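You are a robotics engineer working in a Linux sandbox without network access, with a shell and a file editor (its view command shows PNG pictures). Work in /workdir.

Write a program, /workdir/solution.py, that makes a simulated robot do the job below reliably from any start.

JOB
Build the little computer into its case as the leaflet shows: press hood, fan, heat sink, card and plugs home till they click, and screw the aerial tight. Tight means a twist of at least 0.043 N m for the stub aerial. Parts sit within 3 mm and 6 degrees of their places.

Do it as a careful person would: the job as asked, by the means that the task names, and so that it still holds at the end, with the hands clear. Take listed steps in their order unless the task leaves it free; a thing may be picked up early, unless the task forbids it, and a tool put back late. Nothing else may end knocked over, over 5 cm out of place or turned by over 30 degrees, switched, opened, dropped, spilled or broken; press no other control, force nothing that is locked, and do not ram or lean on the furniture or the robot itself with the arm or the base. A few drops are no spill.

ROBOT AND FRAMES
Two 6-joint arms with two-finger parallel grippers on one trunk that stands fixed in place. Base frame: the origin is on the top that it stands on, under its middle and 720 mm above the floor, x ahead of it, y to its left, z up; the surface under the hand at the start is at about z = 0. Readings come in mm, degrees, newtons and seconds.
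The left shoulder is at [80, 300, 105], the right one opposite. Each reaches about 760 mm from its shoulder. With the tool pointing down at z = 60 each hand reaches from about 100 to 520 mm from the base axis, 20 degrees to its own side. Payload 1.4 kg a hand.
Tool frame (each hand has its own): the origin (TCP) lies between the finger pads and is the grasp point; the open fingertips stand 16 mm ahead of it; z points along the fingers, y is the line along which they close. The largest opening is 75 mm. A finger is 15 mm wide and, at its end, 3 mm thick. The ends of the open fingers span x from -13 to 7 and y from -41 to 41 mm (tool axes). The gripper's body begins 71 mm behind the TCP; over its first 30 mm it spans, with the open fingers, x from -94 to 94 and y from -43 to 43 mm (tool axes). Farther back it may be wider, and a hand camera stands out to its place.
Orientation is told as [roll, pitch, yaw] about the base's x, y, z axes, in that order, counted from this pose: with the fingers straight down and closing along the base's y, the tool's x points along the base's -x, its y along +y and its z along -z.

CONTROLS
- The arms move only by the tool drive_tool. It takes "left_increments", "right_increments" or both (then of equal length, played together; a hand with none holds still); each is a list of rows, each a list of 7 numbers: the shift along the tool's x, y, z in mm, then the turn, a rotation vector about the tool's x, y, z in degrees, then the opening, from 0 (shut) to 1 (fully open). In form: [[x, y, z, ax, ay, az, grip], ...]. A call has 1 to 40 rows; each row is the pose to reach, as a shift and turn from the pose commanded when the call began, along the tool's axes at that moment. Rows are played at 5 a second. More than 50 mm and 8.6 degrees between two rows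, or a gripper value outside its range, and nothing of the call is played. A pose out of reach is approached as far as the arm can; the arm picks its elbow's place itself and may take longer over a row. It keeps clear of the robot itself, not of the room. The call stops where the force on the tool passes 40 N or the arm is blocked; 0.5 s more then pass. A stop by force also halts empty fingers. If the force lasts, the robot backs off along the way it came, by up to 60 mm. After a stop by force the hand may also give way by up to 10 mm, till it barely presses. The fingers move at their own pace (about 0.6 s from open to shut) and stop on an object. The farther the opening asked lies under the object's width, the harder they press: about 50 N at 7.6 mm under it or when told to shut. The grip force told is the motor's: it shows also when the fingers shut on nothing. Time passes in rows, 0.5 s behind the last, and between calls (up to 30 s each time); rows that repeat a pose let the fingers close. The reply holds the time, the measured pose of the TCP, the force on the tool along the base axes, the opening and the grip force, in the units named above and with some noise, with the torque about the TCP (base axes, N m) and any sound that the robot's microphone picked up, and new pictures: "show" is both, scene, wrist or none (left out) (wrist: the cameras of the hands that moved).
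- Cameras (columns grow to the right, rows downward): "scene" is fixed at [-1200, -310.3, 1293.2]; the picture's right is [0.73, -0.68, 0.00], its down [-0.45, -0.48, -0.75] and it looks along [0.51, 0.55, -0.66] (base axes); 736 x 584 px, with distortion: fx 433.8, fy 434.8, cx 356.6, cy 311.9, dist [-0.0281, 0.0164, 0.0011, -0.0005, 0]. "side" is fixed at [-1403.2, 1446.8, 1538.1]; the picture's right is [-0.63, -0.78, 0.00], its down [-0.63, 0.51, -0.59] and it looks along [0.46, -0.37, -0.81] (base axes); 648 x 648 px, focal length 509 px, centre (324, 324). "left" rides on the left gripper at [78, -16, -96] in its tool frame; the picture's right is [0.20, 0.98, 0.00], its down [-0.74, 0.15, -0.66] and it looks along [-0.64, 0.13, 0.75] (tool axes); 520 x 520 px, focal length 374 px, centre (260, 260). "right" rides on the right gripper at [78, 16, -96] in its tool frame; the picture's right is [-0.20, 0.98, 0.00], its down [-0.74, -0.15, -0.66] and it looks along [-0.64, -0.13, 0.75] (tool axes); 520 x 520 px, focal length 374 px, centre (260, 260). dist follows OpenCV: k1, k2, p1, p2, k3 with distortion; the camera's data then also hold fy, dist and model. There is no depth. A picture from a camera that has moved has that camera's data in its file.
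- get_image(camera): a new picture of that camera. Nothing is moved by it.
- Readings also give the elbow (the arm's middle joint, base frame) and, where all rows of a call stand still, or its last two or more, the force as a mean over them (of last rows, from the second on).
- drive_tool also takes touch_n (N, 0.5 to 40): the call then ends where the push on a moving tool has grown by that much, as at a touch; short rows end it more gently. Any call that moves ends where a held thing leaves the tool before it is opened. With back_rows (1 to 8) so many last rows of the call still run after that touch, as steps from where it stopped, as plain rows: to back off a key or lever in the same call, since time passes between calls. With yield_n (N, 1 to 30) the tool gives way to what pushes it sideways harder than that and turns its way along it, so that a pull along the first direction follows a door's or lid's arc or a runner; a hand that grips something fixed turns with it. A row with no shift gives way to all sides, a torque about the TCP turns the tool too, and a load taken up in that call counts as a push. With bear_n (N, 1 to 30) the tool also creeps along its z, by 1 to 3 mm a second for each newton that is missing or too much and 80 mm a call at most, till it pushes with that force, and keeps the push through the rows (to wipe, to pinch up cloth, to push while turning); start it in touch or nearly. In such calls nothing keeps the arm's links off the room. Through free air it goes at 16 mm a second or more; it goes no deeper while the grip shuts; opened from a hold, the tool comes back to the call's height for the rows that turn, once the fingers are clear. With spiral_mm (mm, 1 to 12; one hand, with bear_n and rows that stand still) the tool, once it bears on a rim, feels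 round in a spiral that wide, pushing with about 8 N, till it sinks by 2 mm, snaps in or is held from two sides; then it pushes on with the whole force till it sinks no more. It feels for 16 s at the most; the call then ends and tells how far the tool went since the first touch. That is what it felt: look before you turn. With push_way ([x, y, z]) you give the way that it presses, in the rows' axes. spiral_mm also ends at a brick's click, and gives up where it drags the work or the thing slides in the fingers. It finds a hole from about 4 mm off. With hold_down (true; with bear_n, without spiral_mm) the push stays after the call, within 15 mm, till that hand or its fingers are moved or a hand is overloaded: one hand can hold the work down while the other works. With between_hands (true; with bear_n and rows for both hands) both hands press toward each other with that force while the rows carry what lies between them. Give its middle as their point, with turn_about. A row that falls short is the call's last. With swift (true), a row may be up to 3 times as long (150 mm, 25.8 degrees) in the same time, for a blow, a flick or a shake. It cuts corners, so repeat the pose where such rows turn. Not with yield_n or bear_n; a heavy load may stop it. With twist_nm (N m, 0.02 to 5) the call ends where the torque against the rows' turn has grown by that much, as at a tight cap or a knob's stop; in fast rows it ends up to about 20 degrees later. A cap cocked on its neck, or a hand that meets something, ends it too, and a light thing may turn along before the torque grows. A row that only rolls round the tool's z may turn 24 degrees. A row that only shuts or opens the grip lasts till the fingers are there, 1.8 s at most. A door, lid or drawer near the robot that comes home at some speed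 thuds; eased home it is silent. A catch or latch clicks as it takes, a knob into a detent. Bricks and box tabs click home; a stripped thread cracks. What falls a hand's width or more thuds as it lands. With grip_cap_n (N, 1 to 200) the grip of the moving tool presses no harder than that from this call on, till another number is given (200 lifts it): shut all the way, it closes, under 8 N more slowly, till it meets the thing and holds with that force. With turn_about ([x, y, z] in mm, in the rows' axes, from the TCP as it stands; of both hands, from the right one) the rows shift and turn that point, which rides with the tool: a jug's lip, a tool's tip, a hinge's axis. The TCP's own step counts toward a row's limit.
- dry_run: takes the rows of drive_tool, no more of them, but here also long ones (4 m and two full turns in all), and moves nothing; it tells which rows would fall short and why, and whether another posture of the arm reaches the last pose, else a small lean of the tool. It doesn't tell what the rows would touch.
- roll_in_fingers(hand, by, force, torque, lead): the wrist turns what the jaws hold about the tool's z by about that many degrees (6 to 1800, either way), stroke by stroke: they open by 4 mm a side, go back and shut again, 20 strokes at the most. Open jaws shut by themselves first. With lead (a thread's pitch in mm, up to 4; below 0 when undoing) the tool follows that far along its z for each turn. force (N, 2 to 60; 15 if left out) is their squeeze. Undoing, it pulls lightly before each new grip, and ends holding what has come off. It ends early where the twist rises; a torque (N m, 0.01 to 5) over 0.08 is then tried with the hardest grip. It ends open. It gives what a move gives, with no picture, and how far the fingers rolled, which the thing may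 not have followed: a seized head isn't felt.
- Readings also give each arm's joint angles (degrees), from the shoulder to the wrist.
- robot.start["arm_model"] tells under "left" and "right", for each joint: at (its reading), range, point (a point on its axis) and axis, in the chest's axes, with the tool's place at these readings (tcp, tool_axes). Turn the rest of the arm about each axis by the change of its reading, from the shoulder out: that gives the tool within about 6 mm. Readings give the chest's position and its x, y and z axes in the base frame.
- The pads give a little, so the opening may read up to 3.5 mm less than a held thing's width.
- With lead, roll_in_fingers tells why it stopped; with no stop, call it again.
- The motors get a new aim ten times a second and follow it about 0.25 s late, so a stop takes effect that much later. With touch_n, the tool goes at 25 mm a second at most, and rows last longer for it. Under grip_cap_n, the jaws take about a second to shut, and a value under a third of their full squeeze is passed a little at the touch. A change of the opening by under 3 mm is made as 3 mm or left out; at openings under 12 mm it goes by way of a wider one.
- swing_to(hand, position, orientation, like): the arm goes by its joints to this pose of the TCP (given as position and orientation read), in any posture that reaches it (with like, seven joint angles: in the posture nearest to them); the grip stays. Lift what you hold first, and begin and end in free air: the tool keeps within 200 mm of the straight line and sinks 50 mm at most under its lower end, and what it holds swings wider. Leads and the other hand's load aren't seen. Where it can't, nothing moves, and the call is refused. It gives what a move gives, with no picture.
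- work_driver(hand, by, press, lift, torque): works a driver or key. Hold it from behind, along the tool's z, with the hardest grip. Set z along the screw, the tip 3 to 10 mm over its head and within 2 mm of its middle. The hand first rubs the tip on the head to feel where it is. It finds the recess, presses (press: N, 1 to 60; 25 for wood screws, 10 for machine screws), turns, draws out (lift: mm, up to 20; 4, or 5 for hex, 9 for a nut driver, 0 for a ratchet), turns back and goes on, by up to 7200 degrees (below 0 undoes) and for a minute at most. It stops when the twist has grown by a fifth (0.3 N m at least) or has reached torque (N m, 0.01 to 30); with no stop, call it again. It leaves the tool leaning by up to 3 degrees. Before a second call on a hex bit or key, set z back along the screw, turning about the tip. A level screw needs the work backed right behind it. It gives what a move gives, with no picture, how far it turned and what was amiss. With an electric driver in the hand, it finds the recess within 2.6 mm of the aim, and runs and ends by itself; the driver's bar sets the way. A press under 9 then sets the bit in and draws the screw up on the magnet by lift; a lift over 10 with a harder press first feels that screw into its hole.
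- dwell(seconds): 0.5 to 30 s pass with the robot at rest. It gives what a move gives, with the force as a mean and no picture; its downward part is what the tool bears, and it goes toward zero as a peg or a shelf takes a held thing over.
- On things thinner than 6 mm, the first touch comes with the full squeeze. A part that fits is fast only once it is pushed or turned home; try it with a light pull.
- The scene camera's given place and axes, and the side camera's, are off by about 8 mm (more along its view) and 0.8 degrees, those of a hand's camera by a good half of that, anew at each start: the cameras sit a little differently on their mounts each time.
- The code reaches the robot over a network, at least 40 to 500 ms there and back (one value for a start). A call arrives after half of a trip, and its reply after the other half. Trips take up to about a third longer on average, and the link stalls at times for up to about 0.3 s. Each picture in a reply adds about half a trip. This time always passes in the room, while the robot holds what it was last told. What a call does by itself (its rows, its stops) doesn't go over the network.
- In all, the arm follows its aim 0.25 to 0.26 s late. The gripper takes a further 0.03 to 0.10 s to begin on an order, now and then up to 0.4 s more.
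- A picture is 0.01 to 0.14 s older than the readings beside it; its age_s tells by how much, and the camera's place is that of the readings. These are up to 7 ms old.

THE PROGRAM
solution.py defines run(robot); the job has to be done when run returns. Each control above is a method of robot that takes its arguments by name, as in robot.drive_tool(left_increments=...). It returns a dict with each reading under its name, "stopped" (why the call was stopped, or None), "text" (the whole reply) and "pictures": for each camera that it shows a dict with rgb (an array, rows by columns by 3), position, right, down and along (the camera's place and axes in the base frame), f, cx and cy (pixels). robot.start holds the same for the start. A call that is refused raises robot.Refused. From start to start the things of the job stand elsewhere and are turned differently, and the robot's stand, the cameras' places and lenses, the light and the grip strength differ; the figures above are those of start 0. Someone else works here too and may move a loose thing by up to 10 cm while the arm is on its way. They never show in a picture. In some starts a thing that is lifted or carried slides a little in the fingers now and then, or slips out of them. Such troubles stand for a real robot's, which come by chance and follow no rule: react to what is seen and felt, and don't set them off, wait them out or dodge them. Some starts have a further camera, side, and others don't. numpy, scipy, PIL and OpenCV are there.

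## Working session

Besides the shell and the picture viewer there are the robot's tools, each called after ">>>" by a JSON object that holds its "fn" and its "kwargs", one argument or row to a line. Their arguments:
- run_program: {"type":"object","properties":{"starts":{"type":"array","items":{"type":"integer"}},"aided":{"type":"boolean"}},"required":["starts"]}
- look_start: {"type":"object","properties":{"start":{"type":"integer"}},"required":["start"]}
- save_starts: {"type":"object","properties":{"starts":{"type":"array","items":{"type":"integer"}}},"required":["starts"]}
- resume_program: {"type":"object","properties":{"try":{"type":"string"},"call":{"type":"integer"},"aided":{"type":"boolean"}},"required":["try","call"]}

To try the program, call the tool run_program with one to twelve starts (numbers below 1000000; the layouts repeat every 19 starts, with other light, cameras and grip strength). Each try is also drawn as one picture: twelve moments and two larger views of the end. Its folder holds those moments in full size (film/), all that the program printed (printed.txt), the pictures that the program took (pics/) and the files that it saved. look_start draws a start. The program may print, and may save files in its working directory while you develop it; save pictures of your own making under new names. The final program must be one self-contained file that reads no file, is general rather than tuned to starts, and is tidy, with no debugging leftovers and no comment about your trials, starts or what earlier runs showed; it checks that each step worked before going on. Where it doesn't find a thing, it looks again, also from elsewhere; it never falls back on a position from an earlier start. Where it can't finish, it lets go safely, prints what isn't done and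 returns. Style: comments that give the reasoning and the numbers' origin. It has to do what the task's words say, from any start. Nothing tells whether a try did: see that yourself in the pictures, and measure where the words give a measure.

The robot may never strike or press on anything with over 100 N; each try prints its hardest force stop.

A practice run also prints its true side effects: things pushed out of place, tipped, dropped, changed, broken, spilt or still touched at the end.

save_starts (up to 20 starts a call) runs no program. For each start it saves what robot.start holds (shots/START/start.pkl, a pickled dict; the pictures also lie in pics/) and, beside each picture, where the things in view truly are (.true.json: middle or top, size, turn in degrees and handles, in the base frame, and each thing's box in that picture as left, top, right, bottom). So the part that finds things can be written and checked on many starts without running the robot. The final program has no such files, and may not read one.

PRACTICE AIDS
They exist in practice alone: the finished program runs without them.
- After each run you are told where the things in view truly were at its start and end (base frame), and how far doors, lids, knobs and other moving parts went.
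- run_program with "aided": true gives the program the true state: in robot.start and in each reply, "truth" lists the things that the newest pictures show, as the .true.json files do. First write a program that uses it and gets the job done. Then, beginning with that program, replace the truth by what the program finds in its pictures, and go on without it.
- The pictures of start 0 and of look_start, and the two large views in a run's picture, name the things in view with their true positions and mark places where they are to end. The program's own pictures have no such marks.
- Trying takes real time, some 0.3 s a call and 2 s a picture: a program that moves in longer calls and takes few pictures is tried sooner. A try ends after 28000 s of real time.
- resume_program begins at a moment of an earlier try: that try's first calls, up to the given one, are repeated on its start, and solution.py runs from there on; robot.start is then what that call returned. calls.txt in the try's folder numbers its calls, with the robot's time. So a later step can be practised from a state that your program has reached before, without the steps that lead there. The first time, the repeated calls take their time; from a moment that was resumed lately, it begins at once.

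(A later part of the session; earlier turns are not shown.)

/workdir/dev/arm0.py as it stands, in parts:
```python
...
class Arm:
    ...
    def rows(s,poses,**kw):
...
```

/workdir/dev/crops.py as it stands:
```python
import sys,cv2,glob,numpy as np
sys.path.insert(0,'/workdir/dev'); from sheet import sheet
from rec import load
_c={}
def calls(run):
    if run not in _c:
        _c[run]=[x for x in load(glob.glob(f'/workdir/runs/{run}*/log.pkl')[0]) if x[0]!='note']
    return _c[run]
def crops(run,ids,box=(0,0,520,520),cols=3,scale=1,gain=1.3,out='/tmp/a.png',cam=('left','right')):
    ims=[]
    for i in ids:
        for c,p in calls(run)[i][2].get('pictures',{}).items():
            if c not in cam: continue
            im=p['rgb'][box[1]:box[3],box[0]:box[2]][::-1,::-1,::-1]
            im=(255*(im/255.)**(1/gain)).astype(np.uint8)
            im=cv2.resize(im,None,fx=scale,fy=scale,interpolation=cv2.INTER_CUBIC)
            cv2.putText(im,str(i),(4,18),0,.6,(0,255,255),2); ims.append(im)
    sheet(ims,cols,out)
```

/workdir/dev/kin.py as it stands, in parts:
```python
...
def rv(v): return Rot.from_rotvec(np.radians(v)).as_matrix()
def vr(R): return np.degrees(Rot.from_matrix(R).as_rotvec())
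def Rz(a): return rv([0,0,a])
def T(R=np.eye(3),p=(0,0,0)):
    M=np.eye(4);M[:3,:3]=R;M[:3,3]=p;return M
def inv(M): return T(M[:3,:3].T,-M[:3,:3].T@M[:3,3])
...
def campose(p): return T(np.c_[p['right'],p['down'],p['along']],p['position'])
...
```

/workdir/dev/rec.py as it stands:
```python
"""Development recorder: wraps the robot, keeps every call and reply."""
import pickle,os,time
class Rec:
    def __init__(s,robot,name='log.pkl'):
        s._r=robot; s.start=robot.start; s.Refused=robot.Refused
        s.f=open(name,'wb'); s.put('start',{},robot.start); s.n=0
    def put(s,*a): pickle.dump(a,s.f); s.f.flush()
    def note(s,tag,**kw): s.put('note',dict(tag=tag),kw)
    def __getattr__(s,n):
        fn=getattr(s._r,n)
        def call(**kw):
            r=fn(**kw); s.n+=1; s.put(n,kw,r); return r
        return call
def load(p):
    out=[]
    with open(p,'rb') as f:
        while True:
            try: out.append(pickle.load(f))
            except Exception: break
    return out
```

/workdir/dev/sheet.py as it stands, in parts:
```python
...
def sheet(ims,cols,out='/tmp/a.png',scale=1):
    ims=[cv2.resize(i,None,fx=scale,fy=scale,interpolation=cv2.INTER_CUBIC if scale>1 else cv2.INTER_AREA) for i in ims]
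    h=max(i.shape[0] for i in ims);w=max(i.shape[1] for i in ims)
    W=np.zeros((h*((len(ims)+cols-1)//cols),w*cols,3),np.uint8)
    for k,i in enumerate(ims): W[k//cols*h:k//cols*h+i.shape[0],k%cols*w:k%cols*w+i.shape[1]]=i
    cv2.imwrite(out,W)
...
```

```bash
cd /workdir
cp /tmp/lay.txt dev/lay.txt
cat > dev/shape.py <<'EOF'
from kin import *
import cv2

def oblong(w, d, r=0.0, n=4):
    """Outline of a w x d rectangle with corners rounded by r, anticlockwise."""
    if r <= 0:
        return np.array([[w, d], [-w, d], [-w, -d], [w, -d]]) / 2
    out = []
    for k, s in enumerate(([1, 1], [-1, 1], [-1, -1], [1, -1])):
        a = np.pi / 2 * (k + np.arange(n + 1) / n)
        out.append(np.multiply(s, [w / 2 - r, d / 2 - r]) + r * np.c_[np.cos(a), np.sin(a)])
    return np.concatenate(out)

def circle(dia, n=16, turn=0.0):
    a = np.radians(turn) + 2 * np.pi * np.arange(n) / n
    return dia / 2 * np.c_[np.cos(a), np.sin(a)]

def unit(v):
    return v / np.maximum(np.linalg.norm(v, axis=-1, keepdims=True), 1e-12)

class Shape:
    def __init__(self):
        self.rows = []; self.solids = []; self.skin = []
    def edge(self, a, b, n1, n2, weight=1.0):
        a, b, n1, n2 = np.broadcast_arrays(*map(np.atleast_2d, (a, b, n1, n2)))
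        self.rows.append(np.c_[a, b, n1, n2, np.full(len(a), weight)])
    def loft(self, at, levels, paint=None, foot=True, solid=True, edges=True, hollow=False, weight=1.0):
        rings = [np.c_[o + at, np.full(len(o), z)] for z, o in levels]
        return self.hull(rings, paint, foot, solid, edges, hollow, weight)
    def hull(self, rings, paint=None, foot=True, solid=True, edges=True, hollow=False, weight=1.0):
        nxt = lambda v: np.roll(v, -1, 0)
        sides = [unit(np.cross(nxt(hi) - lo, hi - nxt(lo))) for lo, hi in zip(rings, rings[1:])]
        caps = [unit(np.cross(r, nxt(r)).sum(0)) for r in (rings[0], rings[-1])]
        faces = [-caps[0]] + [-n if hollow else n for n in sides] + [caps[1]]
        if edges:
            for i, ring in enumerate(rings):
                if i or foot:
                    self.edge(ring, nxt(ring), faces[i], faces[i + 1], weight)
            for lo, hi, n in zip(rings, rings[1:], faces[1:]):
                if not hollow: self.edge(lo, hi, n, np.roll(n, 1, 0), weight)
        if solid and not hollow:
            pts = np.concatenate(rings)
            n = np.concatenate(sides + [[-caps[0], caps[1]]])
            mid = (pts.max(0) + pts.min(0)) / 2
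            self.solids.append((n, (pts @ n.T).max(0), mid, np.linalg.norm(pts - mid, axis=1).max()))
        if paint:
            self.skin.append((paint, rings))
        return self
    def prism(self, at, outline, z0, z1, paint=None, **kw):
        return self.loft(at, [(z0, outline), (z1, outline)], paint, **kw)
    def turned(self, at, profile, paint=None, **kw):
        return self.loft(at, [(z, circle(d)) for z, d in profile], paint, **kw)
    def mark(self, at, outline, z, weight=1.0):
        ring = np.c_[outline + at, np.full(len(outline), z)]
        self.edge(ring, np.roll(ring, -1, 0), [0, 0, 1], [0, 0, 0], weight)
        return self
    def done(self, step=1.0, like=None):
        e = np.concatenate(self.rows)
        length = np.linalg.norm(e[:, 3:6] - e[:, :3], axis=1)
        if like is None:
            n = np.maximum(np.round(length / step), 1).astype(int)
            self.idx = np.repeat(np.arange(len(e)), n)
            self.frac = np.concatenate([(np.arange(k) + .5) / k for k in n]); self.cnt = n
        else:
            self.idx, self.frac, self.cnt = like.idx, like.frac, like.cnt
        e = e[self.idx]
        self.p = e[:, :3] + (e[:, 3:6] - e[:, :3]) * self.frac[:, None]
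        self.t = unit(e[:, 3:6] - e[:, :3])
        self.n1, self.n2 = e[:, 6:9], e[:, 9:12]
        self.len = (length / self.cnt)[self.idx]
        self.weight = e[:, 12]
        self.crisp = (self.n1 * self.n2).sum(1) < 0.72
        return self
    def hides(self, eye, pts, grow=-0.08):
        """Which points lie behind or inside a solid, seen from eye (own frame)."""
        hid = np.zeros(len(pts), bool)
        ray = pts - eye
        dist = np.linalg.norm(ray, axis=1)
        for n, d, mid, rad in self.solids:
            along = ray @ (mid - eye) / dist
            k = np.flatnonzero(~hid & (((mid - eye) ** 2).sum() - along ** 2 < (rad + 1 + grow) ** 2) & (along - rad < dist))
            if len(k):
                rate = ray[k] @ n.T
                rate[np.abs(rate) < 1e-9] = 1e-9
                t = (d + grow - n @ eye) / rate
                enter = np.where(rate < 0, t, 0).max(1)
                leave = np.where(rate > 0, t, 1).min(1)
                hid[k] = enter < np.minimum(leave, 1)
        return hid

def move(M, p): return p @ M[:3, :3].T + M[:3, 3]

class Picture:
    def __init__(self, pic):
        self.rgb = pic['rgb']; self.f = pic['f']; self.c = np.array([pic['cx'], pic['cy']]) - .5
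        self.cam = campose(pic)
        u, _, v = np.linalg.svd(self.cam[:3, :3]); self.cam[:3, :3] = u @ v
        img = self.rgb.astype(np.float32) / 255
        img = cv2.GaussianBlur(img, (0, 0), 0.6)
        self.img = img
        self.gx = cv2.Scharr(img, cv2.CV_32F, 1, 0) / 32
        self.gy = cv2.Scharr(img, cv2.CV_32F, 0, 1) / 32
        self._maps = {}
    def project(self, p): return self.f * p[..., :2] / p[..., 2:] + self.c
    def sample(self, img, uv, how=cv2.INTER_CUBIC):
        uv = uv.astype(np.float32)
        return cv2.remap(img, uv[..., 0], uv[..., 1], how, borderMode=cv2.BORDER_REPLICATE)
    def outline(self, shape, M, others=(), margin=3):
        """indices of the visible edge samples; M: shape -> camera"""
        eye = inv(M)[:3, 3]
        to = unit(eye - shape.p)
        f1, f2 = (to * shape.n1).sum(1), (to * shape.n2).sum(1)
        k = np.flatnonzero(np.where(shape.crisp, np.maximum(f1, f2) > 0.06, f1 * f2 < 0))
        P = move(M, shape.p[k]); uv = self.project(P)
        ok = (P[:, 2] > 20) & (uv > margin).all(1) & (uv < np.array(self.rgb.shape[1::-1]) - 1 - margin).all(1)
        k, P = k[ok], P[ok]
        ok = ~shape.hides(eye, shape.p[k])
        for other, N, grow in others:
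            Ni = inv(N); ok[ok] = ~other.hides(Ni[:3, 3], move(Ni, P[ok]), grow)
        return k[ok]
    def lines(self, shape, M, k):
        P = move(M, shape.p[k]); uv = self.project(P)
        d = self.project(P + .1 * shape.t[k] @ M[:3, :3].T) - uv
        px = np.linalg.norm(d, axis=1) * 10 * shape.len[k]
        d = unit(d)
        return P, uv, np.c_[-d[:, 1], d[:, 0]], px
    def profile(self, uv, n, reach):
        s = np.arange(-reach, reach + .01, .5)
        at = uv[:, None] + s[None, :, None] * n[:, None]
        gx, gy = self.sample(self.gx, at), self.sample(self.gy, at)
        nx, ny = n[:, 0, None, None], n[:, 1, None, None]
        across = np.linalg.norm(gx * nx + gy * ny, axis=2)
        along = np.linalg.norm(gy * nx - gx * ny, axis=2)
        level = self.sample(self.img, at, cv2.INTER_LINEAR).mean(2)
        return s, across, along, level
    def match(self, uv, n, sigma):
        s, g, along, level = self.profile(uv, n, np.ceil(2.2 * sigma + 1))
        a, b, c = g[:, :-2], g[:, 1:-1], g[:, 2:]
        peak = (b >= a) & (b > c)
        pos = s[1:-1] + .25 * np.clip((a - c) / np.minimum(a - 2 * b + c, -1e-9), -1, 1)
        con = np.maximum(b - 1.2 * along[:, 1:-1], 0) / (level[:, 1:-1] + .08)
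        sure = con ** 2 / (con ** 2 + .06 ** 2)
        merit = peak * sure * (1 + 1.5*np.minimum(con, .5)) * np.exp(-.5 * (pos / sigma) ** 2)
        j = merit.argmax(1); i = np.arange(len(j))
        return pos[i, j], sure[i, j] * (merit[i, j] > 0)
    def jacobian(self, P, n, M):
        """d(normal shift in px)/d(shift, turn in degrees about the shape's origin, shape axes)"""
        g = np.c_[n, -(n * P[:, :2]).sum(1) / P[:, 2]] * (self.f / P[:, 2:])
        return np.c_[g @ M[:3, :3], np.cross(P - M[:3, 3], g) @ M[:3, :3] * np.pi / 180], g
    def maps(self, blur):
        if blur not in self._maps:
            level = cv2.GaussianBlur(self.img.mean(2), (0, 0), 1.5) + .08
            out = []
            ker = cv2.getStructuringElement(cv2.MORPH_ELLIPSE, (2 * blur + 1,) * 2)
            for a in np.arange(12) * np.pi / 12:
                c, s = np.float32(np.cos(a)), np.float32(np.sin(a))
                con = np.maximum(np.linalg.norm(self.gx * c + self.gy * s, axis=2) - 1.5 * np.linalg.norm(self.gy * c - self.gx * s, axis=2), 0) / level
                m = con ** 2 / (con ** 2 + .06 ** 2)
                m = cv2.GaussianBlur(cv2.dilate(m, ker), (0, 0), .5 + .5 * blur)
                out.append(m - .7 * cv2.blur(m, (15, 15)))
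            self._maps[blur] = np.array(out)
        return self._maps[blur]
    def slide(self, shape, M, reach, others=(), blur=1, most=250):
        """best picture shift; returns score and the shifted pose"""
        k = self.outline(shape, M, others)
        if len(k) < 10: return -1, M
        P, uv, n, px = self.lines(shape, M, k)
        w = np.cumsum(px * shape.weight[k]); j = np.searchsorted(w, (np.arange(most) + .5) / most * w[-1])
        maps = np.pad(self.maps(blur), ((0, 0), (reach, reach), (reach, reach))) if reach not in self._maps.get('pad', {}) else None
        o = np.round(np.arctan2(n[j, 1], n[j, 0]) * 12 / np.pi).astype(int) % 12
        acc = np.zeros((2 * reach + 1,) * 2, np.float32)
        for (u, v), oo in zip(np.round(uv[j]).astype(int), o):
            acc += maps[oo, v:v + 2 * reach + 1, u:u + 2 * reach + 1]
        dv, du = np.array(np.unravel_index(acc.argmax(), acc.shape)) - reach
        mid = P.mean(0); ray = np.r_[(self.project(mid) + [du, dv] - self.c) / self.f, 1]
        return acc.max() / most, T(p=ray * mid[2] - mid) @ M

def step(d): return T(rv(d[3:]), d[:3])
def diff(A, B):
    D = inv(A) @ B
    return np.r_[D[:3, 3], vr(D[:3, :3])]

def fit(pic, shape, M, prior=None, sd=(20, 20, 20, 6, 6, 6), others=(), sigmas=(3, 2, 2, 1.4, 1, 1, .8, .8)):
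    prior = M if prior is None else prior
    W = np.diag(1 / np.array(sd, float) ** 2)
    for i, sigma in enumerate(sigmas):
        if i % 3 == 0: k = pic.outline(shape, M, others)
        if len(k) < 10: return M, 0, W
        P, uv, n, px = pic.lines(shape, M, k)
        r, sure = pic.match(uv, n, sigma)
        J, _ = pic.jacobian(P, n, M)
        d = np.zeros(6); e = diff(M, prior)
        for _ in range(3):
            w = shape.weight[k] * sure * px / 3 / (1 + ((r - J @ d) / (.5 * sigma)) ** 2) / (.5 * sigma) ** 2
            H = J.T @ (J * w[:, None]) + W
            d = np.linalg.solve(H, J.T @ (w * r) + W @ e)
        M = M @ step(d)
    good = sure * np.exp(-.5 * ((r - J @ d) / .7) ** 2)
    return M, float(np.average(good, weights=px * shape.weight[k])), H

def draw(pic, items, scale=3, pad=14, others=(), gain=1.4, box=None):
    uvs = []
    for i, (shape, M) in enumerate(items):
        k = pic.outline(shape, M, list(others) + [(s, N, -.08) for j, (s, N) in enumerate(items) if j != i])
        uvs.append(pic.lines(shape, M, k)[1])
    al = np.concatenate(uvs)
    if box is None:
        lo = np.maximum(al.min(0).astype(int) - pad, 0); hi = al.max(0).astype(int) + pad
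    else: lo, hi = np.array(box[:2]), np.array(box[2:])
    im = pic.rgb[lo[1]:hi[1], lo[0]:hi[0], ::-1]
    im = cv2.resize((255 * (im / 255.) ** (1 / gain)).astype(np.uint8), None, fx=scale, fy=scale, interpolation=cv2.INTER_CUBIC)
    for uv, col in zip(uvs, [(0, 255, 255), (255, 0, 255), (0, 255, 0), (0, 0, 255), (255, 255, 0)] * 3):
        for u, v in np.round((uv - lo + .5) * scale - .5).astype(int):
            im[max(v, 0):v + 1 + (scale > 2.5), max(u, 0):u + 1 + (scale > 2.5)] = col
    return np.ascontiguousarray(im[::-1, ::-1])

def rectify(pic, M, z, xr, yr, s=8, plane='xy', grid=5):
    x, y = np.meshgrid(np.arange(xr[0], xr[1], 1 / s), np.arange(yr[1], yr[0], -1 / s))
    c = np.full_like(x, z)
    P = np.stack({'xy': (x, y, c), 'xz': (x, c, y), 'yz': (c, x, y)}[plane], -1)
    im = pic.sample(pic.rgb, pic.project(move(M, P)))[..., ::-1]
    im = np.ascontiguousarray((255 * (im / 255.) ** (1 / 1.4)).astype(np.uint8))
    for a in range(int(np.ceil(xr[0] / grid)) * grid, int(xr[1]), grid):
        for b in range(int(np.ceil(yr[0] / grid)) * grid, int(yr[1]), grid):
            cv2.circle(im, (int((a - xr[0]) * s), int((yr[1] - b) * s)), 1 + (a % (2*grid) == 0 and b % (2*grid) == 0), (0, 255, 255), -1)
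        if a % (2*grid) == 0: cv2.putText(im, str(a), (int((a - xr[0]) * s) - 10, 12), 0, .45, (255, 255, 255), 1)
    for b in range(int(np.ceil(yr[0] / (2*grid))) * 2*grid, int(yr[1]), 2*grid):
        cv2.putText(im, str(b), (0, int((yr[1] - b) * s) + 4), 0, .45, (255, 255, 255), 1)
    return im
EOF
cat > dev/m1.py <<'EOF'
import sys; sys.path.insert(0,'/workdir/dev')
from crops import *
from shape import *
np.set_printoptions(precision=2,suppress=True,linewidth=170)
def getpic(run,i):
    p=calls(run)[i][2]['pictures']; return Picture([v for k,v in p.items() if k in('left','right')][0])
def truepose(run,name):
    t=[t for t in calls(run)[0][2]['truth'] if t['name']==name][0]
    return T(Rz(t['yaw']),t['centre'][:2]+[t['foot_top_z'][0]])
def coarse(pic,S,M,reach=45,dz=(-8,0,8),yaws=(-5,0,5)):
    best=(-1,)
    for a in yaws:
        for z in dz:
            N=M@T(Rz(a)); N[:3,3]*=1+z/N[2,3]
            s,N=pic.slide(S,N,reach,blur=2)
            f=fit(pic,S,N,sigmas=(4,3,3,2,2,1.4,1,1,.8))
            if f[1]>best[0]: best=(f[1],f[0])
    return best
if __name__=='__main__':
    ims=[]
    for run,i,name,S,z,xr,yr,s in (('005',5,'computer board',Shape().prism((0,0),oblong(88,56,2),0,1.6).done(),1.6,(-50,50),(-34,34),9),
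      ('004',38,'case base',Shape().prism((0,0),oblong(150,100,8),0,8).done(),8,(-80,80),(-56,56),5.6),
      ('004',26,'case hood',Shape().prism((0,0),oblong(118,58,3),36,38).done(),38,(-65,65),(-36,36),7),
      ('004',2,'cooling fan',Shape().prism((0,0),oblong(34,34,2),0,15).done(),15,(-22,22),(-22,22),12)):
        pic=getpic(run,i); M0=inv(pic.cam)@truepose(run,name)
        sc,M=coarse(pic,S,M0); print(name,sc,diff(M0,M))
        ims.append(rectify(pic,M,z,xr,yr,s))
    sheet(ims,2)
EOF
python3 dev/m1.py
```

```text
computer board 0.7795416172528756 [  2.35 -10.81 -12.41  -1.33  -0.64  -1.58]
case base 0.7298675682497747 [ 1.59  7.31 -1.76  1.21  0.46 -3.45]
case hood 0.6722780389762029 [-5.   -4.   -3.8  -1.03  0.8  -2.87]
cooling fan 0.60601000498698 [ 2.2  -5.58  4.2  -2.47 -2.58  0.24]
```

View /tmp/a.png

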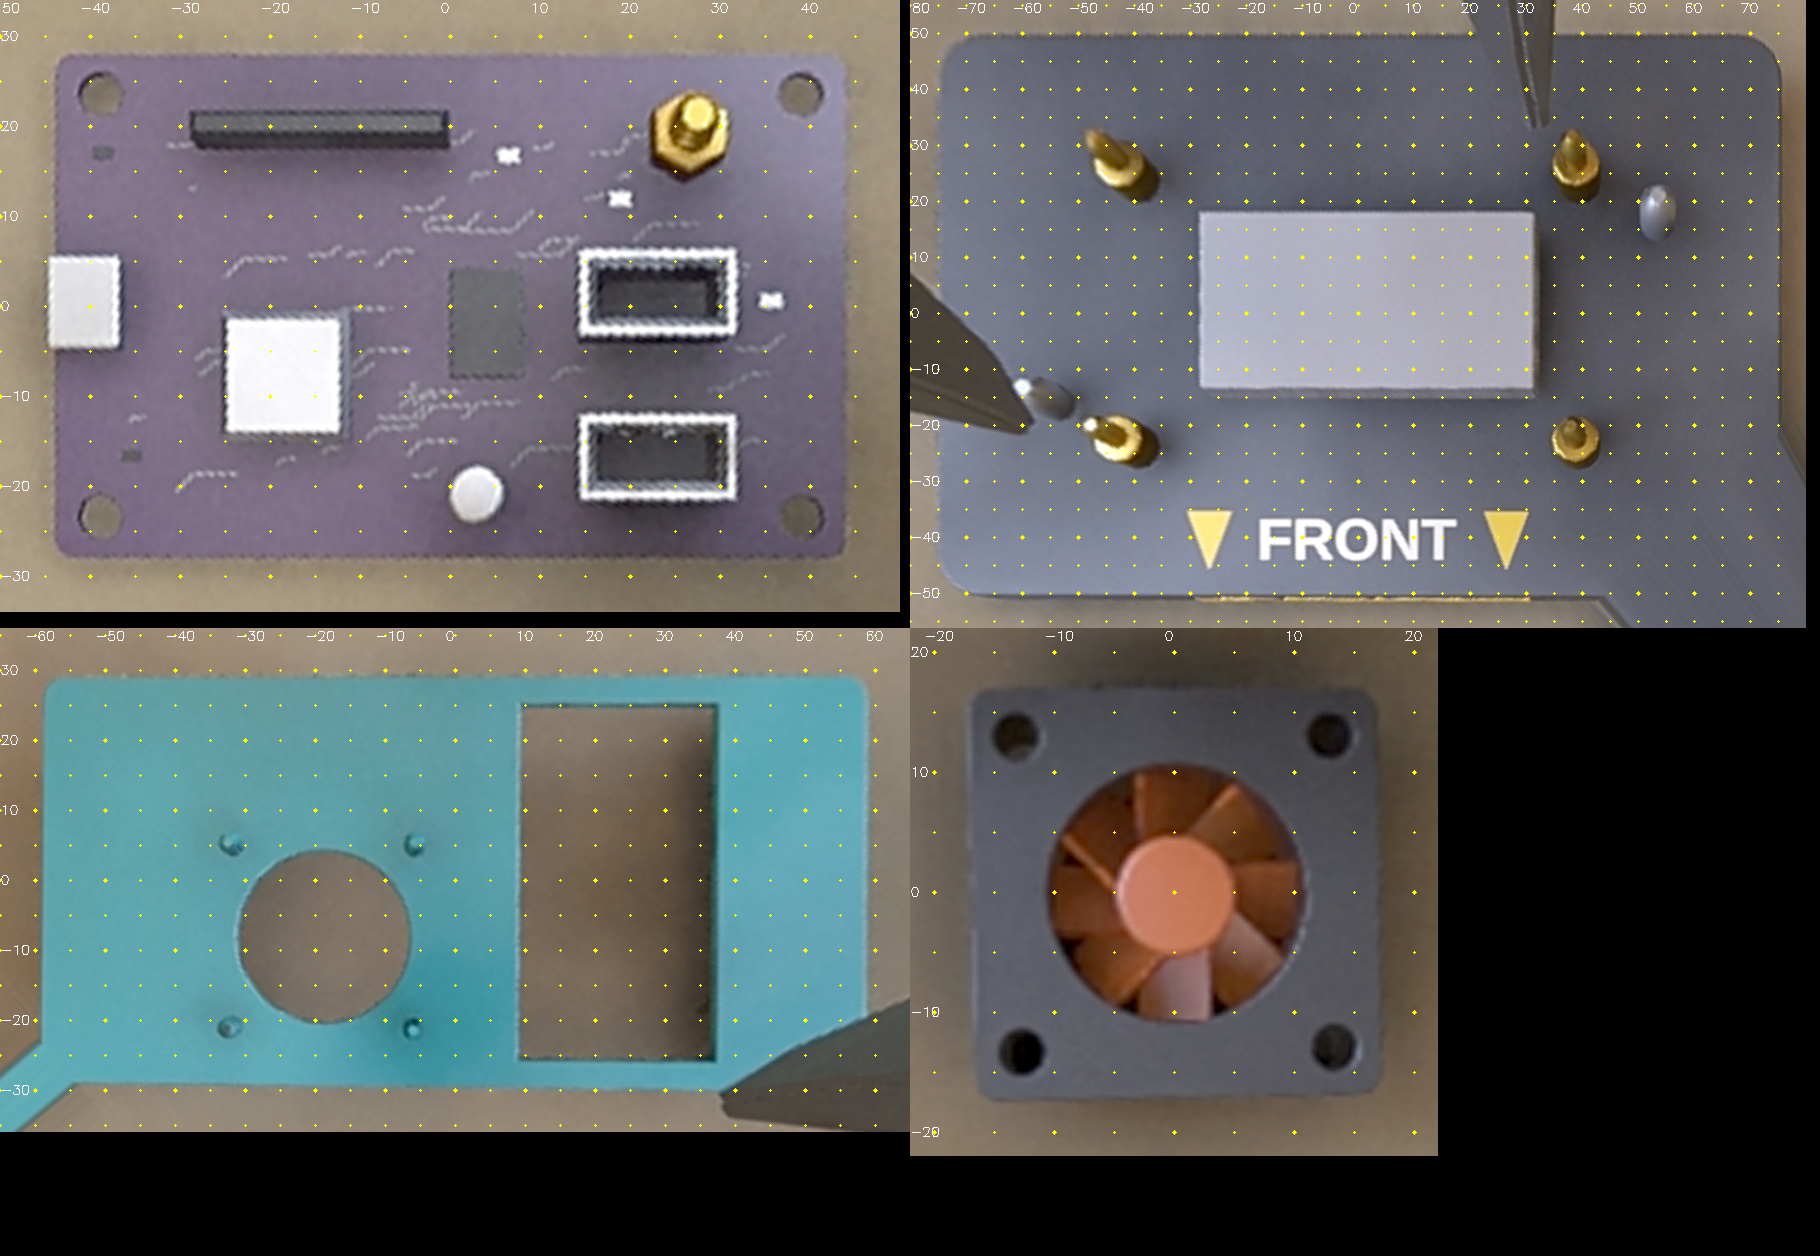

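```bash
cd /workdir; cat > dev/pm.py <<'EOF'
from shape import *
SG=[(1,1),(-1,1),(-1,-1),(1,-1)]
def base(p):
    s=Shape().prism((0,0),oblong(150,p['d'],p['r']),0,p['h'])
    s.prism((p['padx'],p['pady']),oblong(p['padw'],p['padd']),p['h'],p['padz'],foot=False)
    for a,b in SG:
        at=(a*p['px'],b*p['py'])
        s.turned(at,[(p['h'],p['sd']),(p['sz'],p['sd'])])
        s.turned(at,[(p['sz'],p['pd']),(p['pz'],p['pd']),(p['top'],p['pt'])],foot=False)
    for a in(1,-1):
        s.turned((a*p['qx'],a*p['qy']),[(p['h'],p['qd']),(p['qz'],p['qd']),(p['qtop'],p['qt'])])
        s.mark((a*p['tx'],0),np.array([[0,p['t1']],[p['tw'],p['t0']],[-p['tw'],p['t0']]]),p['h'])
    return s
P={}
P['case base']=(base,dict(d=100,r=8,h=8,padx=0,pady=0,padw=59,padd=31,padz=13,px=39,py=23.5,sd=8,sz=14,pd=3.6,pz=20,top=23,pt=1.5,qx=53,qy=16,qd=6,qz=14,qtop=18,qt=2,tx=26.5,t0=-35.5,t1=-46,tw=4))
def board(p):
    h=p['h']
    s=Shape().prism((0,0),oblong(88,p['d'],p['r']),0,h)
    for a,b in SG: s.mark((a*p['px'],b*p['py']),circle(p['hd']),h)
    s.loft((p['cx'],p['cy']),[(h,oblong(p['cw'],p['cw'])),(p['cz0'],oblong(p['cw'],p['cw'])),(p['cz'],oblong(p['cw2'],p['cw2']))])
    s.loft((p['hx'],p['hy']),[(h,oblong(p['hw'],p['ht'])),(p['hz0'],oblong(p['hw'],p['ht'])),(p['hz'],oblong(p['hw2'],p['ht2']))])
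    for y in(p['uy1'],p['uy2']):
        s.prism((p['ux'],y),oblong(p['uw'],p['ud']),h,p['uz'])
        s.mark((p['ux'],y),oblong(p['uw2'],p['ud2']),p['uz2'])
    s.prism((p['ax'],p['ay']),circle(p['ad'],6,p['aa']),h,p['az'])
    s.turned((p['ax'],p['ay']),[(p['az'],p['bd']),(p['bz0'],p['bd']),(p['bz'],p['bd2'])],foot=False)
    s.turned((p['kx'],p['ky']),[(h,p['kd']),(p['kz'],p['kd'])])
    s.prism((p['jx'],p['jy']),oblong(p['jw'],p['jd']),h,p['jz'])
    s.prism((p['mx'],p['my']),oblong(p['mw'],p['md']),h,p['mz'],foot=False)
    return s
P['computer board']=(board,dict(d=56,r=2,h=2,px=39,py=23.5,hd=5,cx=-18,cy=-8,cw=15,cw2=12.6,cz0=4.5,cz=6,hx=-14,hy=19,hw=28,ht=3.4,hz0=7,hz=8,hw2=26.5,ht2=1.8,ux=22.5,uy1=0,uy2=-17,uw=16.4,ud=9,uz=16,uw2=13,ud2=5.6,uz2=15,ax=26,ay=18.5,ad=9,aa=30,az=8,bd=4.6,bz0=16,bz=17,bd2=3,kx=3,ky=-21,kd=6,kz=9,jx=-40,jy=0,jw=8,jd=10,jz=6,mx=4,my=-2,mw=8,md=12,mz=3))
def hood(p):
    z0,z=p['z0'],p['z']; w,d=p['w'],p['d']
    s=Shape().prism((0,0),oblong(w,d,p['r']),z0,z,solid=False)
    x0,x1,y0,y1=p['x0'],p['x1'],p['y0'],p['y1']
    s.prism(((x0+x1)/2,(y0+y1)/2),oblong(x1-x0,y1-y0),z0,z,hollow=True)
    for a,b,c,e in((-w/2+1,x0,-d/2,d/2),(x1,w/2-1,-d/2,d/2),(x0-1,x1+1,-d/2,y0),(x0-1,x1+1,y1,d/2)):
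        s.prism(((a+b)/2,(c+e)/2),oblong(b-a,e-c),z0,z,edges=False)
    s.mark((p['fx'],p['fy']),circle(p['fd'],32),z)
    for a,b in SG: s.turned((p['fx']+a*p['fp'],p['fy']+b*p['fp']),[(z,p['pd']),(p['pz'],p['pd']),(p['top'],p['pt'])])
    for a in(1,-1):
        s.prism((a*(p['wo']+p['wi'])/2,0),oblong(p['wo']-p['wi'],p['wd']),p['fz'],z0,foot=False)
        s.prism((a*(p['fo']+p['fi'])/2,0),oblong(p['fo']-p['fi'],p['fl']),0,p['fz'])
        s.mark((a*p['qx'],a*p['qy']),circle(p['qd']),p['fz'],.3)
    return s
P['case hood']=(hood,dict(w=118,d=58.5,r=3,z0=35.5,z=38,x0=9,x1=37.3,y0=-26,y1=25,fx=-18,fy=-8,fd=25,fp=13,pd=3,pz=42.5,top=44,pt=1.5,wo=59,wi=56,wd=58,fz=8,fo=59,fi=48,fl=58,qx=53,qy=16,qd=6))
def fan(p):
    s=Shape().prism((0,0),oblong(34,34,p['r']),0,p['h'])
    for a,b in SG: s.mark((a*p['px'],b*p['px']),circle(p['hd']),p['h'])
    s.mark((0,0),circle(p['bd'],32),p['h'])
    s.mark((0,0),circle(p['ud'],24),p['h']-1e-3)
    s.rows[-1][:,[2,5]]=p['uz']
    s.solids=[]; s.prism((0,0),oblong(34,34,p['r']),0,min(p['uz'],p['h']),edges=False)
    return s
P['cooling fan']=(fan,dict(r=2,h=15,px=13,hd=4,bd=22,ud=10,uz=14))
def sink(p):
    s=Shape().prism((0,0),oblong(22,22),0,p['h'])
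    for i in range(-2,3):
        for j in range(-2,3): s.prism((i*p['pitch'],j*p['pitch']),oblong(p['w'],p['w']),p['h'],p['z'],foot=False)
    return s
P['heat sink']=(sink,dict(h=5,pitch=4.6,w=2.8,z=18))
def card(p):
    s=Shape().prism((0,0),oblong(33,p['d']),0,p['h'])
    s.prism((0,p['y']),oblong(p['w'],p['t']),p['h'],p['z'])
    for a in(1,-1):
        s.prism((a*p['cx'],p['y']),oblong(p['cw'],p['ct']),p['cz0'],p['cz1'])
    return s
P['servo card']=(card,dict(d=8,h=7,y=0,w=32,t=2,z=25,cx=8,cw=10,ct=5,cz0=11,cz1=20))
def plug(s,at,z0,z,p):
    w,d,r=p['w'],p['d'],p['r']
    s.loft(at,[(z0,oblong(w,d,r,3))]+[(z-r+r*np.sin(a),oblong(w-2*r*(1-np.cos(a)),d-2*r*(1-np.cos(a)),r*np.cos(a)+.05,3)) for a in np.radians([0,30,60,90])])
    s.prism(at,oblong(p['bw'],p['bd'],1,2),z-p['b0'],z-p['b1'],weight=.5)
def aerial(s,at,z0,p):
    s.turned(at,[(z0,p['nd']),(z0+p['nz'],p['nd'])])
    s.turned(at,[(z0+p['nz'],p['d0']),(z0+p['z1'],p['d1'])],foot=False)
    s.turned(at,[(z0+p['z1'],p['d1']),(z0+p['z2'],p['d2'])],foot=False)
    s.turned(at,[(z0+p['z2'],p['d2']),(z0+p['z3'],p['d3']),(z0+p['z4']-.6,p['d3']*.7),(z0+p['z4'],p['d3']*.3)],foot=False)
def holder(p):
    s=Shape().prism((0,0),oblong(110,p['D']),0,p['h'])
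    for x,z in((p['x1'],p['top1']),(p['x2'],p['top2'])):
        s.prism((x,p['y']),oblong(p['kw'],p['kd']),p['h'],p['kz'])
        plug(s,(x,p['y']),p['pz'],z,p)
    aerial(s,(p['ax'],p['ay']),p['h'],p)
    return s
P['plug holder']=(holder,dict(D=80,h=12,x1=-28,x2=28,y=-20,kw=20,kd=11,kz=22,top1=69,top2=61,pz=24,w=17,d=7.5,r=2,bw=18,bd=8.3,b0=12,b1=11,ax=30,ay=20,nd=11,nz=8,d0=10,d1=9.5,z1=52,z2=56,d2=7.4,z3=89,d3=6,z4=92))
EOF
cat > dev/ba.py <<'EOF'
from m1 import *
from pm import *
import pickle,os
def views(name,runs=('004','005')):
    out=[]
    for run in runs:
        if not any(t['name']==name for t in calls(run)[0][2]['truth']): continue
        for i,c in enumerate(calls(run)):
            if i==0 or not any(k in c[2].get('pictures',{}) for k in('left','right')): continue
            p=[v for k,v in c[2]['pictures'].items() if k in('left','right')][0]
            M=inv(campose(p))@truepose(run,name); ctr=move(M,np.array([0,0,10.]))
            uv=ctr[:2]/ctr[2]*374+260
            if 50<ctr[2]<270 and 130<uv[0]<390 and 50<uv[1]<270: out.append((run,i))
    return out
def ba(name,V,p,fixed=(),sigmas=(3,2.5,2,2,1.5,1.5,1,1,1,.8,.8,.8),psd=1.5):
    f=P[name][0]; keys=[k for k in p if k not in fixed]; p0=dict(p); p=dict(p)
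    for sigma in sigmas:
        S=f(p).done(); dP=np.stack([(f({**p,k:p[k]+.01}).done(like=S).p-S.p)/.01 for k in keys],-1)
        n=len(keys); H=np.zeros((n+6*len(V),)*2); b=np.zeros(len(H))
        H[:n,:n]=np.eye(n)/psd**2; b[:n]=[(p0[k]-p[k])/psd**2 for k in keys]; rs=[]
        for j,v in enumerate(V):
            pic,M=v['pic'],v['M']; k=pic.outline(S,M)
            Pc,uv,nn,px=pic.lines(S,M,k); r,sure=pic.match(uv,nn,sigma); J,g=pic.jacobian(Pc,nn,M)
            Jp=np.einsum('ni,nik->nk',g@M[:3,:3],dP[k]); w=S.weight[k]*sure*px/3/(1+(r/(.5*sigma))**2)/(.5*sigma)**2
            A=np.c_[Jp,J]; ix=np.r_[np.arange(n),n+6*j+np.arange(6)]
            H[np.ix_(ix,ix)]+=A.T@(A*w[:,None]); b[ix]+=A.T@(w*r); H[ix[n:],ix[n:]]+=.05
            v['q']=np.average(sure*np.exp(-.5*(r/.7)**2),weights=px)
        d=np.linalg.solve(H,b)
        for k,x in zip(keys,d): p[k]+=x
        for j,v in enumerate(V): v['M']=v['M']@step(d[n+6*j:n+6*j+6])
    sd=np.sqrt(np.diag(np.linalg.inv(H)))
    print(name,' '.join(f'{k}={p[k]:.2f}'+('?' if s>.3 else '') for k,s in zip(keys,sd)))
    print('  q',[(v['id'][1],round(float(v['q']),2)) for v in V])
    return p
def show(name,V,p,n=6,size=620,out='/tmp/a.png'):
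    S=P[name][0](p).done(); ims=[]
    for v in V[:n]:
        im=draw(v['pic'],[(S,v['M'])],1,pad=6); sc=size/max(im.shape[:2])
        im=draw(v['pic'],[(S,v['M'])],sc,pad=6); cv2.putText(im,str(v['id']),(2,14),0,.5,(255,255,255),1); ims.append(im)
    sheet(ims,3,out)
def loadV(name):
    p,L=pickle.load(open(f'/workdir/dev/ba_{name}.pkl','rb'))
    return p,[dict(id=i,M=M,pic=getpic(*i)) for i,M in L]
def saveV(name,p,V): pickle.dump((p,[(v['id'],v['M']) for v in V]),open(f'/workdir/dev/ba_{name}.pkl','wb'))
if __name__=='__main__':
  for name in sys.argv[1:]:
    f,p=P[name]; S=f(p).done(); V=[]
    for id in views(name):
        pic=getpic(*id); sc,M=coarse(pic,S,inv(pic.cam)@truepose(id[0],name)); pic._maps={}
        V.append(dict(id=id,pic=pic,M=M,q=sc))
    print([(v['id'],round(v['q'],2)) for v in V])
    best=max(v['q'] for v in V); V=[v for v in V if v['q']>.72*best]
    p=ba(name,V,p); saveV(name,p,V)
EOF
cd dev; time python3 ba.py "case base" "computer board" "case hood" "cooling fan" "heat sink" "servo card" "plug holder"
```

```text
[(('004', 16), 0.6), (('004', 17), 0.54), (('004', 18), 0.56), (('004', 19), 0.62), (('004', 35), 0.59), (('004', 36), 0.55), (('004', 37), 0.56), (('004', 38), 0.61), (('004', 39), 0.56), (('004', 40), 0.58), (('004', 41), 0.64), (('004', 42), 0.59)]
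case base d=100.24 r=7.37 h=7.30 padx=3.40 pady=-0.02 padw=57.27 padd=30.18 padz=13.26 px=39.27 py=23.71 sd=7.78 sz=13.17 pd=3.88 pz=18.61 top=20.48 pt=1.74 qx=53.43 qy=16.17 qd=6.05 qz=12.99 qtop=16.45 qt=2.65 tx=26.45 t0=-35.15 t1=-46.00 tw=4.01
  q [(16, 0.74), (17, 0.72), (18, 0.77), (19, 0.8), (35, 0.75), (36, 0.78), (37, 0.74), (38, 0.77), (39, 0.73), (40, 0.76), (41, 0.83), (42, 0.76)]
[(('004', 43), 0.56), (('004', 44), 0.61), (('004', 45), 0.63), (('005', 1), 0.67), (('005', 2), 0.65), (('005', 3), 0.6), (('005', 4), 0.62), (('005', 5), 0.7), (('005', 6), 0.66), (('005', 7), 0.7), (('005', 8), 0.69), (('005', 9), 0.65), (('005', 10), 0.7), (('005', 11), 0.71)]
computer board d=56.03 r=2.15 h=1.86 px=39.01 py=23.54 hd=5.02 cx=-17.98 cy=-8.04 cw=13.90 cw2=12.20 cz0=1.97 cz=5.98 hx=-13.97 hy=19.00 hw=27.90 ht=3.27 hz0=6.95 hz=8.07 hw2=27.03 ht2=1.56? ux=22.10 uy1=0.01 uy2=-16.96 uw=16.04 ud=8.67 uz=15.29 uw2=13.00? ud2=5.60? uz2=15.00? ax=26.06 ay=18.02 ad=8.84 aa=29.85? az=8.69 bd=4.98 bz0=15.16 bz=16.88 bd2=3.09 kx=3.10 ky=-20.91 kd=5.81 kz=9.62 jx=-39.89 jy=0.09 jw=7.68 jd=9.76 jz=5.40 mx=3.92 my=-2.13 mw=8.18 md=11.80 mz=3.22
  q [(43, 0.68), (44, 0.72), (45, 0.74), (1, 0.76), (2, 0.76), (3, 0.72), (4, 0.72), (5, 0.76), (6, 0.76), (7, 0.79), (8, 0.79), (9, 0.7), (10, 0.8), (11, 0.83)]
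[(('004', 21), 0.59), (('004', 22), 0.62), (('004', 23), 0.69), (('004', 24), 0.63), (('004', 25), 0.59), (('004', 26), 0.58), (('004', 27), 0.6), (('004', 28), 0.59), (('005', 12), 0.64), (('005', 14), 0.7)]
case hood w=117.63? d=58.69 r=2.97 z0=35.22 z=37.81 x0=9.98 x1=37.94 y0=-25.47 y1=25.48 fx=-18.02 fy=-7.99 fd=25.10 fp=12.98 pd=2.88 pz=43.08 top=43.53? pt=1.42? wo=59.50 wi=55.38 wd=58.02 fz=9.51 fo=59.08 fi=47.11 fl=58.55 qx=52.99? qy=15.88 qd=6.45
  q [(21, 0.76), (22, 0.73), (23, 0.74), (24, 0.73), (25, 0.71), (26, 0.77), (27, 0.77), (28, 0.7), (12, 0.8), (14, 0.81)]
[(('004', 1), 0.76), (('004', 2), 0.7), (('004', 3), 0.87), (('004', 4), 0.87), (('004', 5), 0.78)]
cooling fan r=2.08 h=14.86 px=13.01 hd=3.80 bd=21.51 ud=9.86 uz=13.42
  q [(1, 0.86), (2, 0.76), (3, 0.95), (4, 0.92), (5, 0.85)]
[(('004', 29), 0.53), (('004', 30), 0.6), (('004', 31), 0.59), (('004', 32), 0.54), (('004', 33), 0.59), (('004', 34), 0.61)]
heat sink h=3.39 pitch=4.82 w=3.10 z=18.13
  q [(29, 0.56), (30, 0.69), (31, 0.68), (32, 0.61), (33, 0.69), (34, 0.66)]
[(('004', 10), 0.55), (('004', 11), 0.68), (('004', 12), 0.65), (('004', 13), 0.71), (('004', 14), 0.69), (('004', 15), 0.58)]
servo card d=7.85 h=8.06 y=0.17 w=33.18 t=2.01 z=24.76 cx=8.13 cw=9.86 ct=4.68 cz0=11.91 cz1=20.79
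  q [(10, 0.77), (11, 0.74), (12, 0.69), (13, 0.72), (14, 0.72), (15, 0.76)]
[(('004', 6), 0.5), (('004', 7), 0.39), (('004', 8), 0.51), (('004', 9), 0.47)]
plug holder D=80.01 h=11.43 x1=-28.02 x2=28.30 y=-20.15 kw=21.68 kd=14.29 kz=21.89 top1=69.29 top2=61.39 pz=24.41 w=17.97 d=8.58 r=2.11 bw=18.64 bd=9.15 b0=11.16 b1=11.16 ax=30.39 ay=20.11 nd=10.54 nz=7.86 d0=10.77 d1=10.94 z1=50.63 z2=56.96? d2=7.84 z3=92.02 d3=6.35 z4=93.79
  q [(6, 0.71), (7, 0.69), (8, 0.7), (9, 0.71)]
real	0m41.509s
user	0m48.515s
sys	0m0.392s
```

```bash
cd /workdir/dev; python3 - <<'EOF'
from ba import *
ims=[]
for name,ids in (("case base",(19,41,17)),("computer board",(2,7,10))):
    p,V=loadV(name); S=P[name][0](p).done()
    for v in V:
        if v['id'][1] in ids:
            im=draw(v['pic'],[(S,v['M'])],1,pad=6); sc=640/max(im.shape[:2]); ims.append(draw(v['pic'],[(S,v['M'])],sc,pad=6))
sheet(ims,3)
ims=[]
for name,ids in (("heat sink",(29,30,33)),("servo card",(10,12,15)),("plug holder",(7,8,9))):
    p,V=loadV(name); S=P[name][0](p).done()
    for v in V:
        if v['id'][1] in ids:
            im=draw(v['pic'],[(S,v['M'])],1,pad=6); sc=(440 if name!='plug holder' else 640)/max(im.shape[:2]); ims.append(draw(v['pic'],[(S,v['M'])],sc,pad=6))
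sheet(ims[:6],3,'/tmp/b.png'); sheet(ims[6:],3,'/tmp/c.png')
EOF
```

```text
(no output)
```

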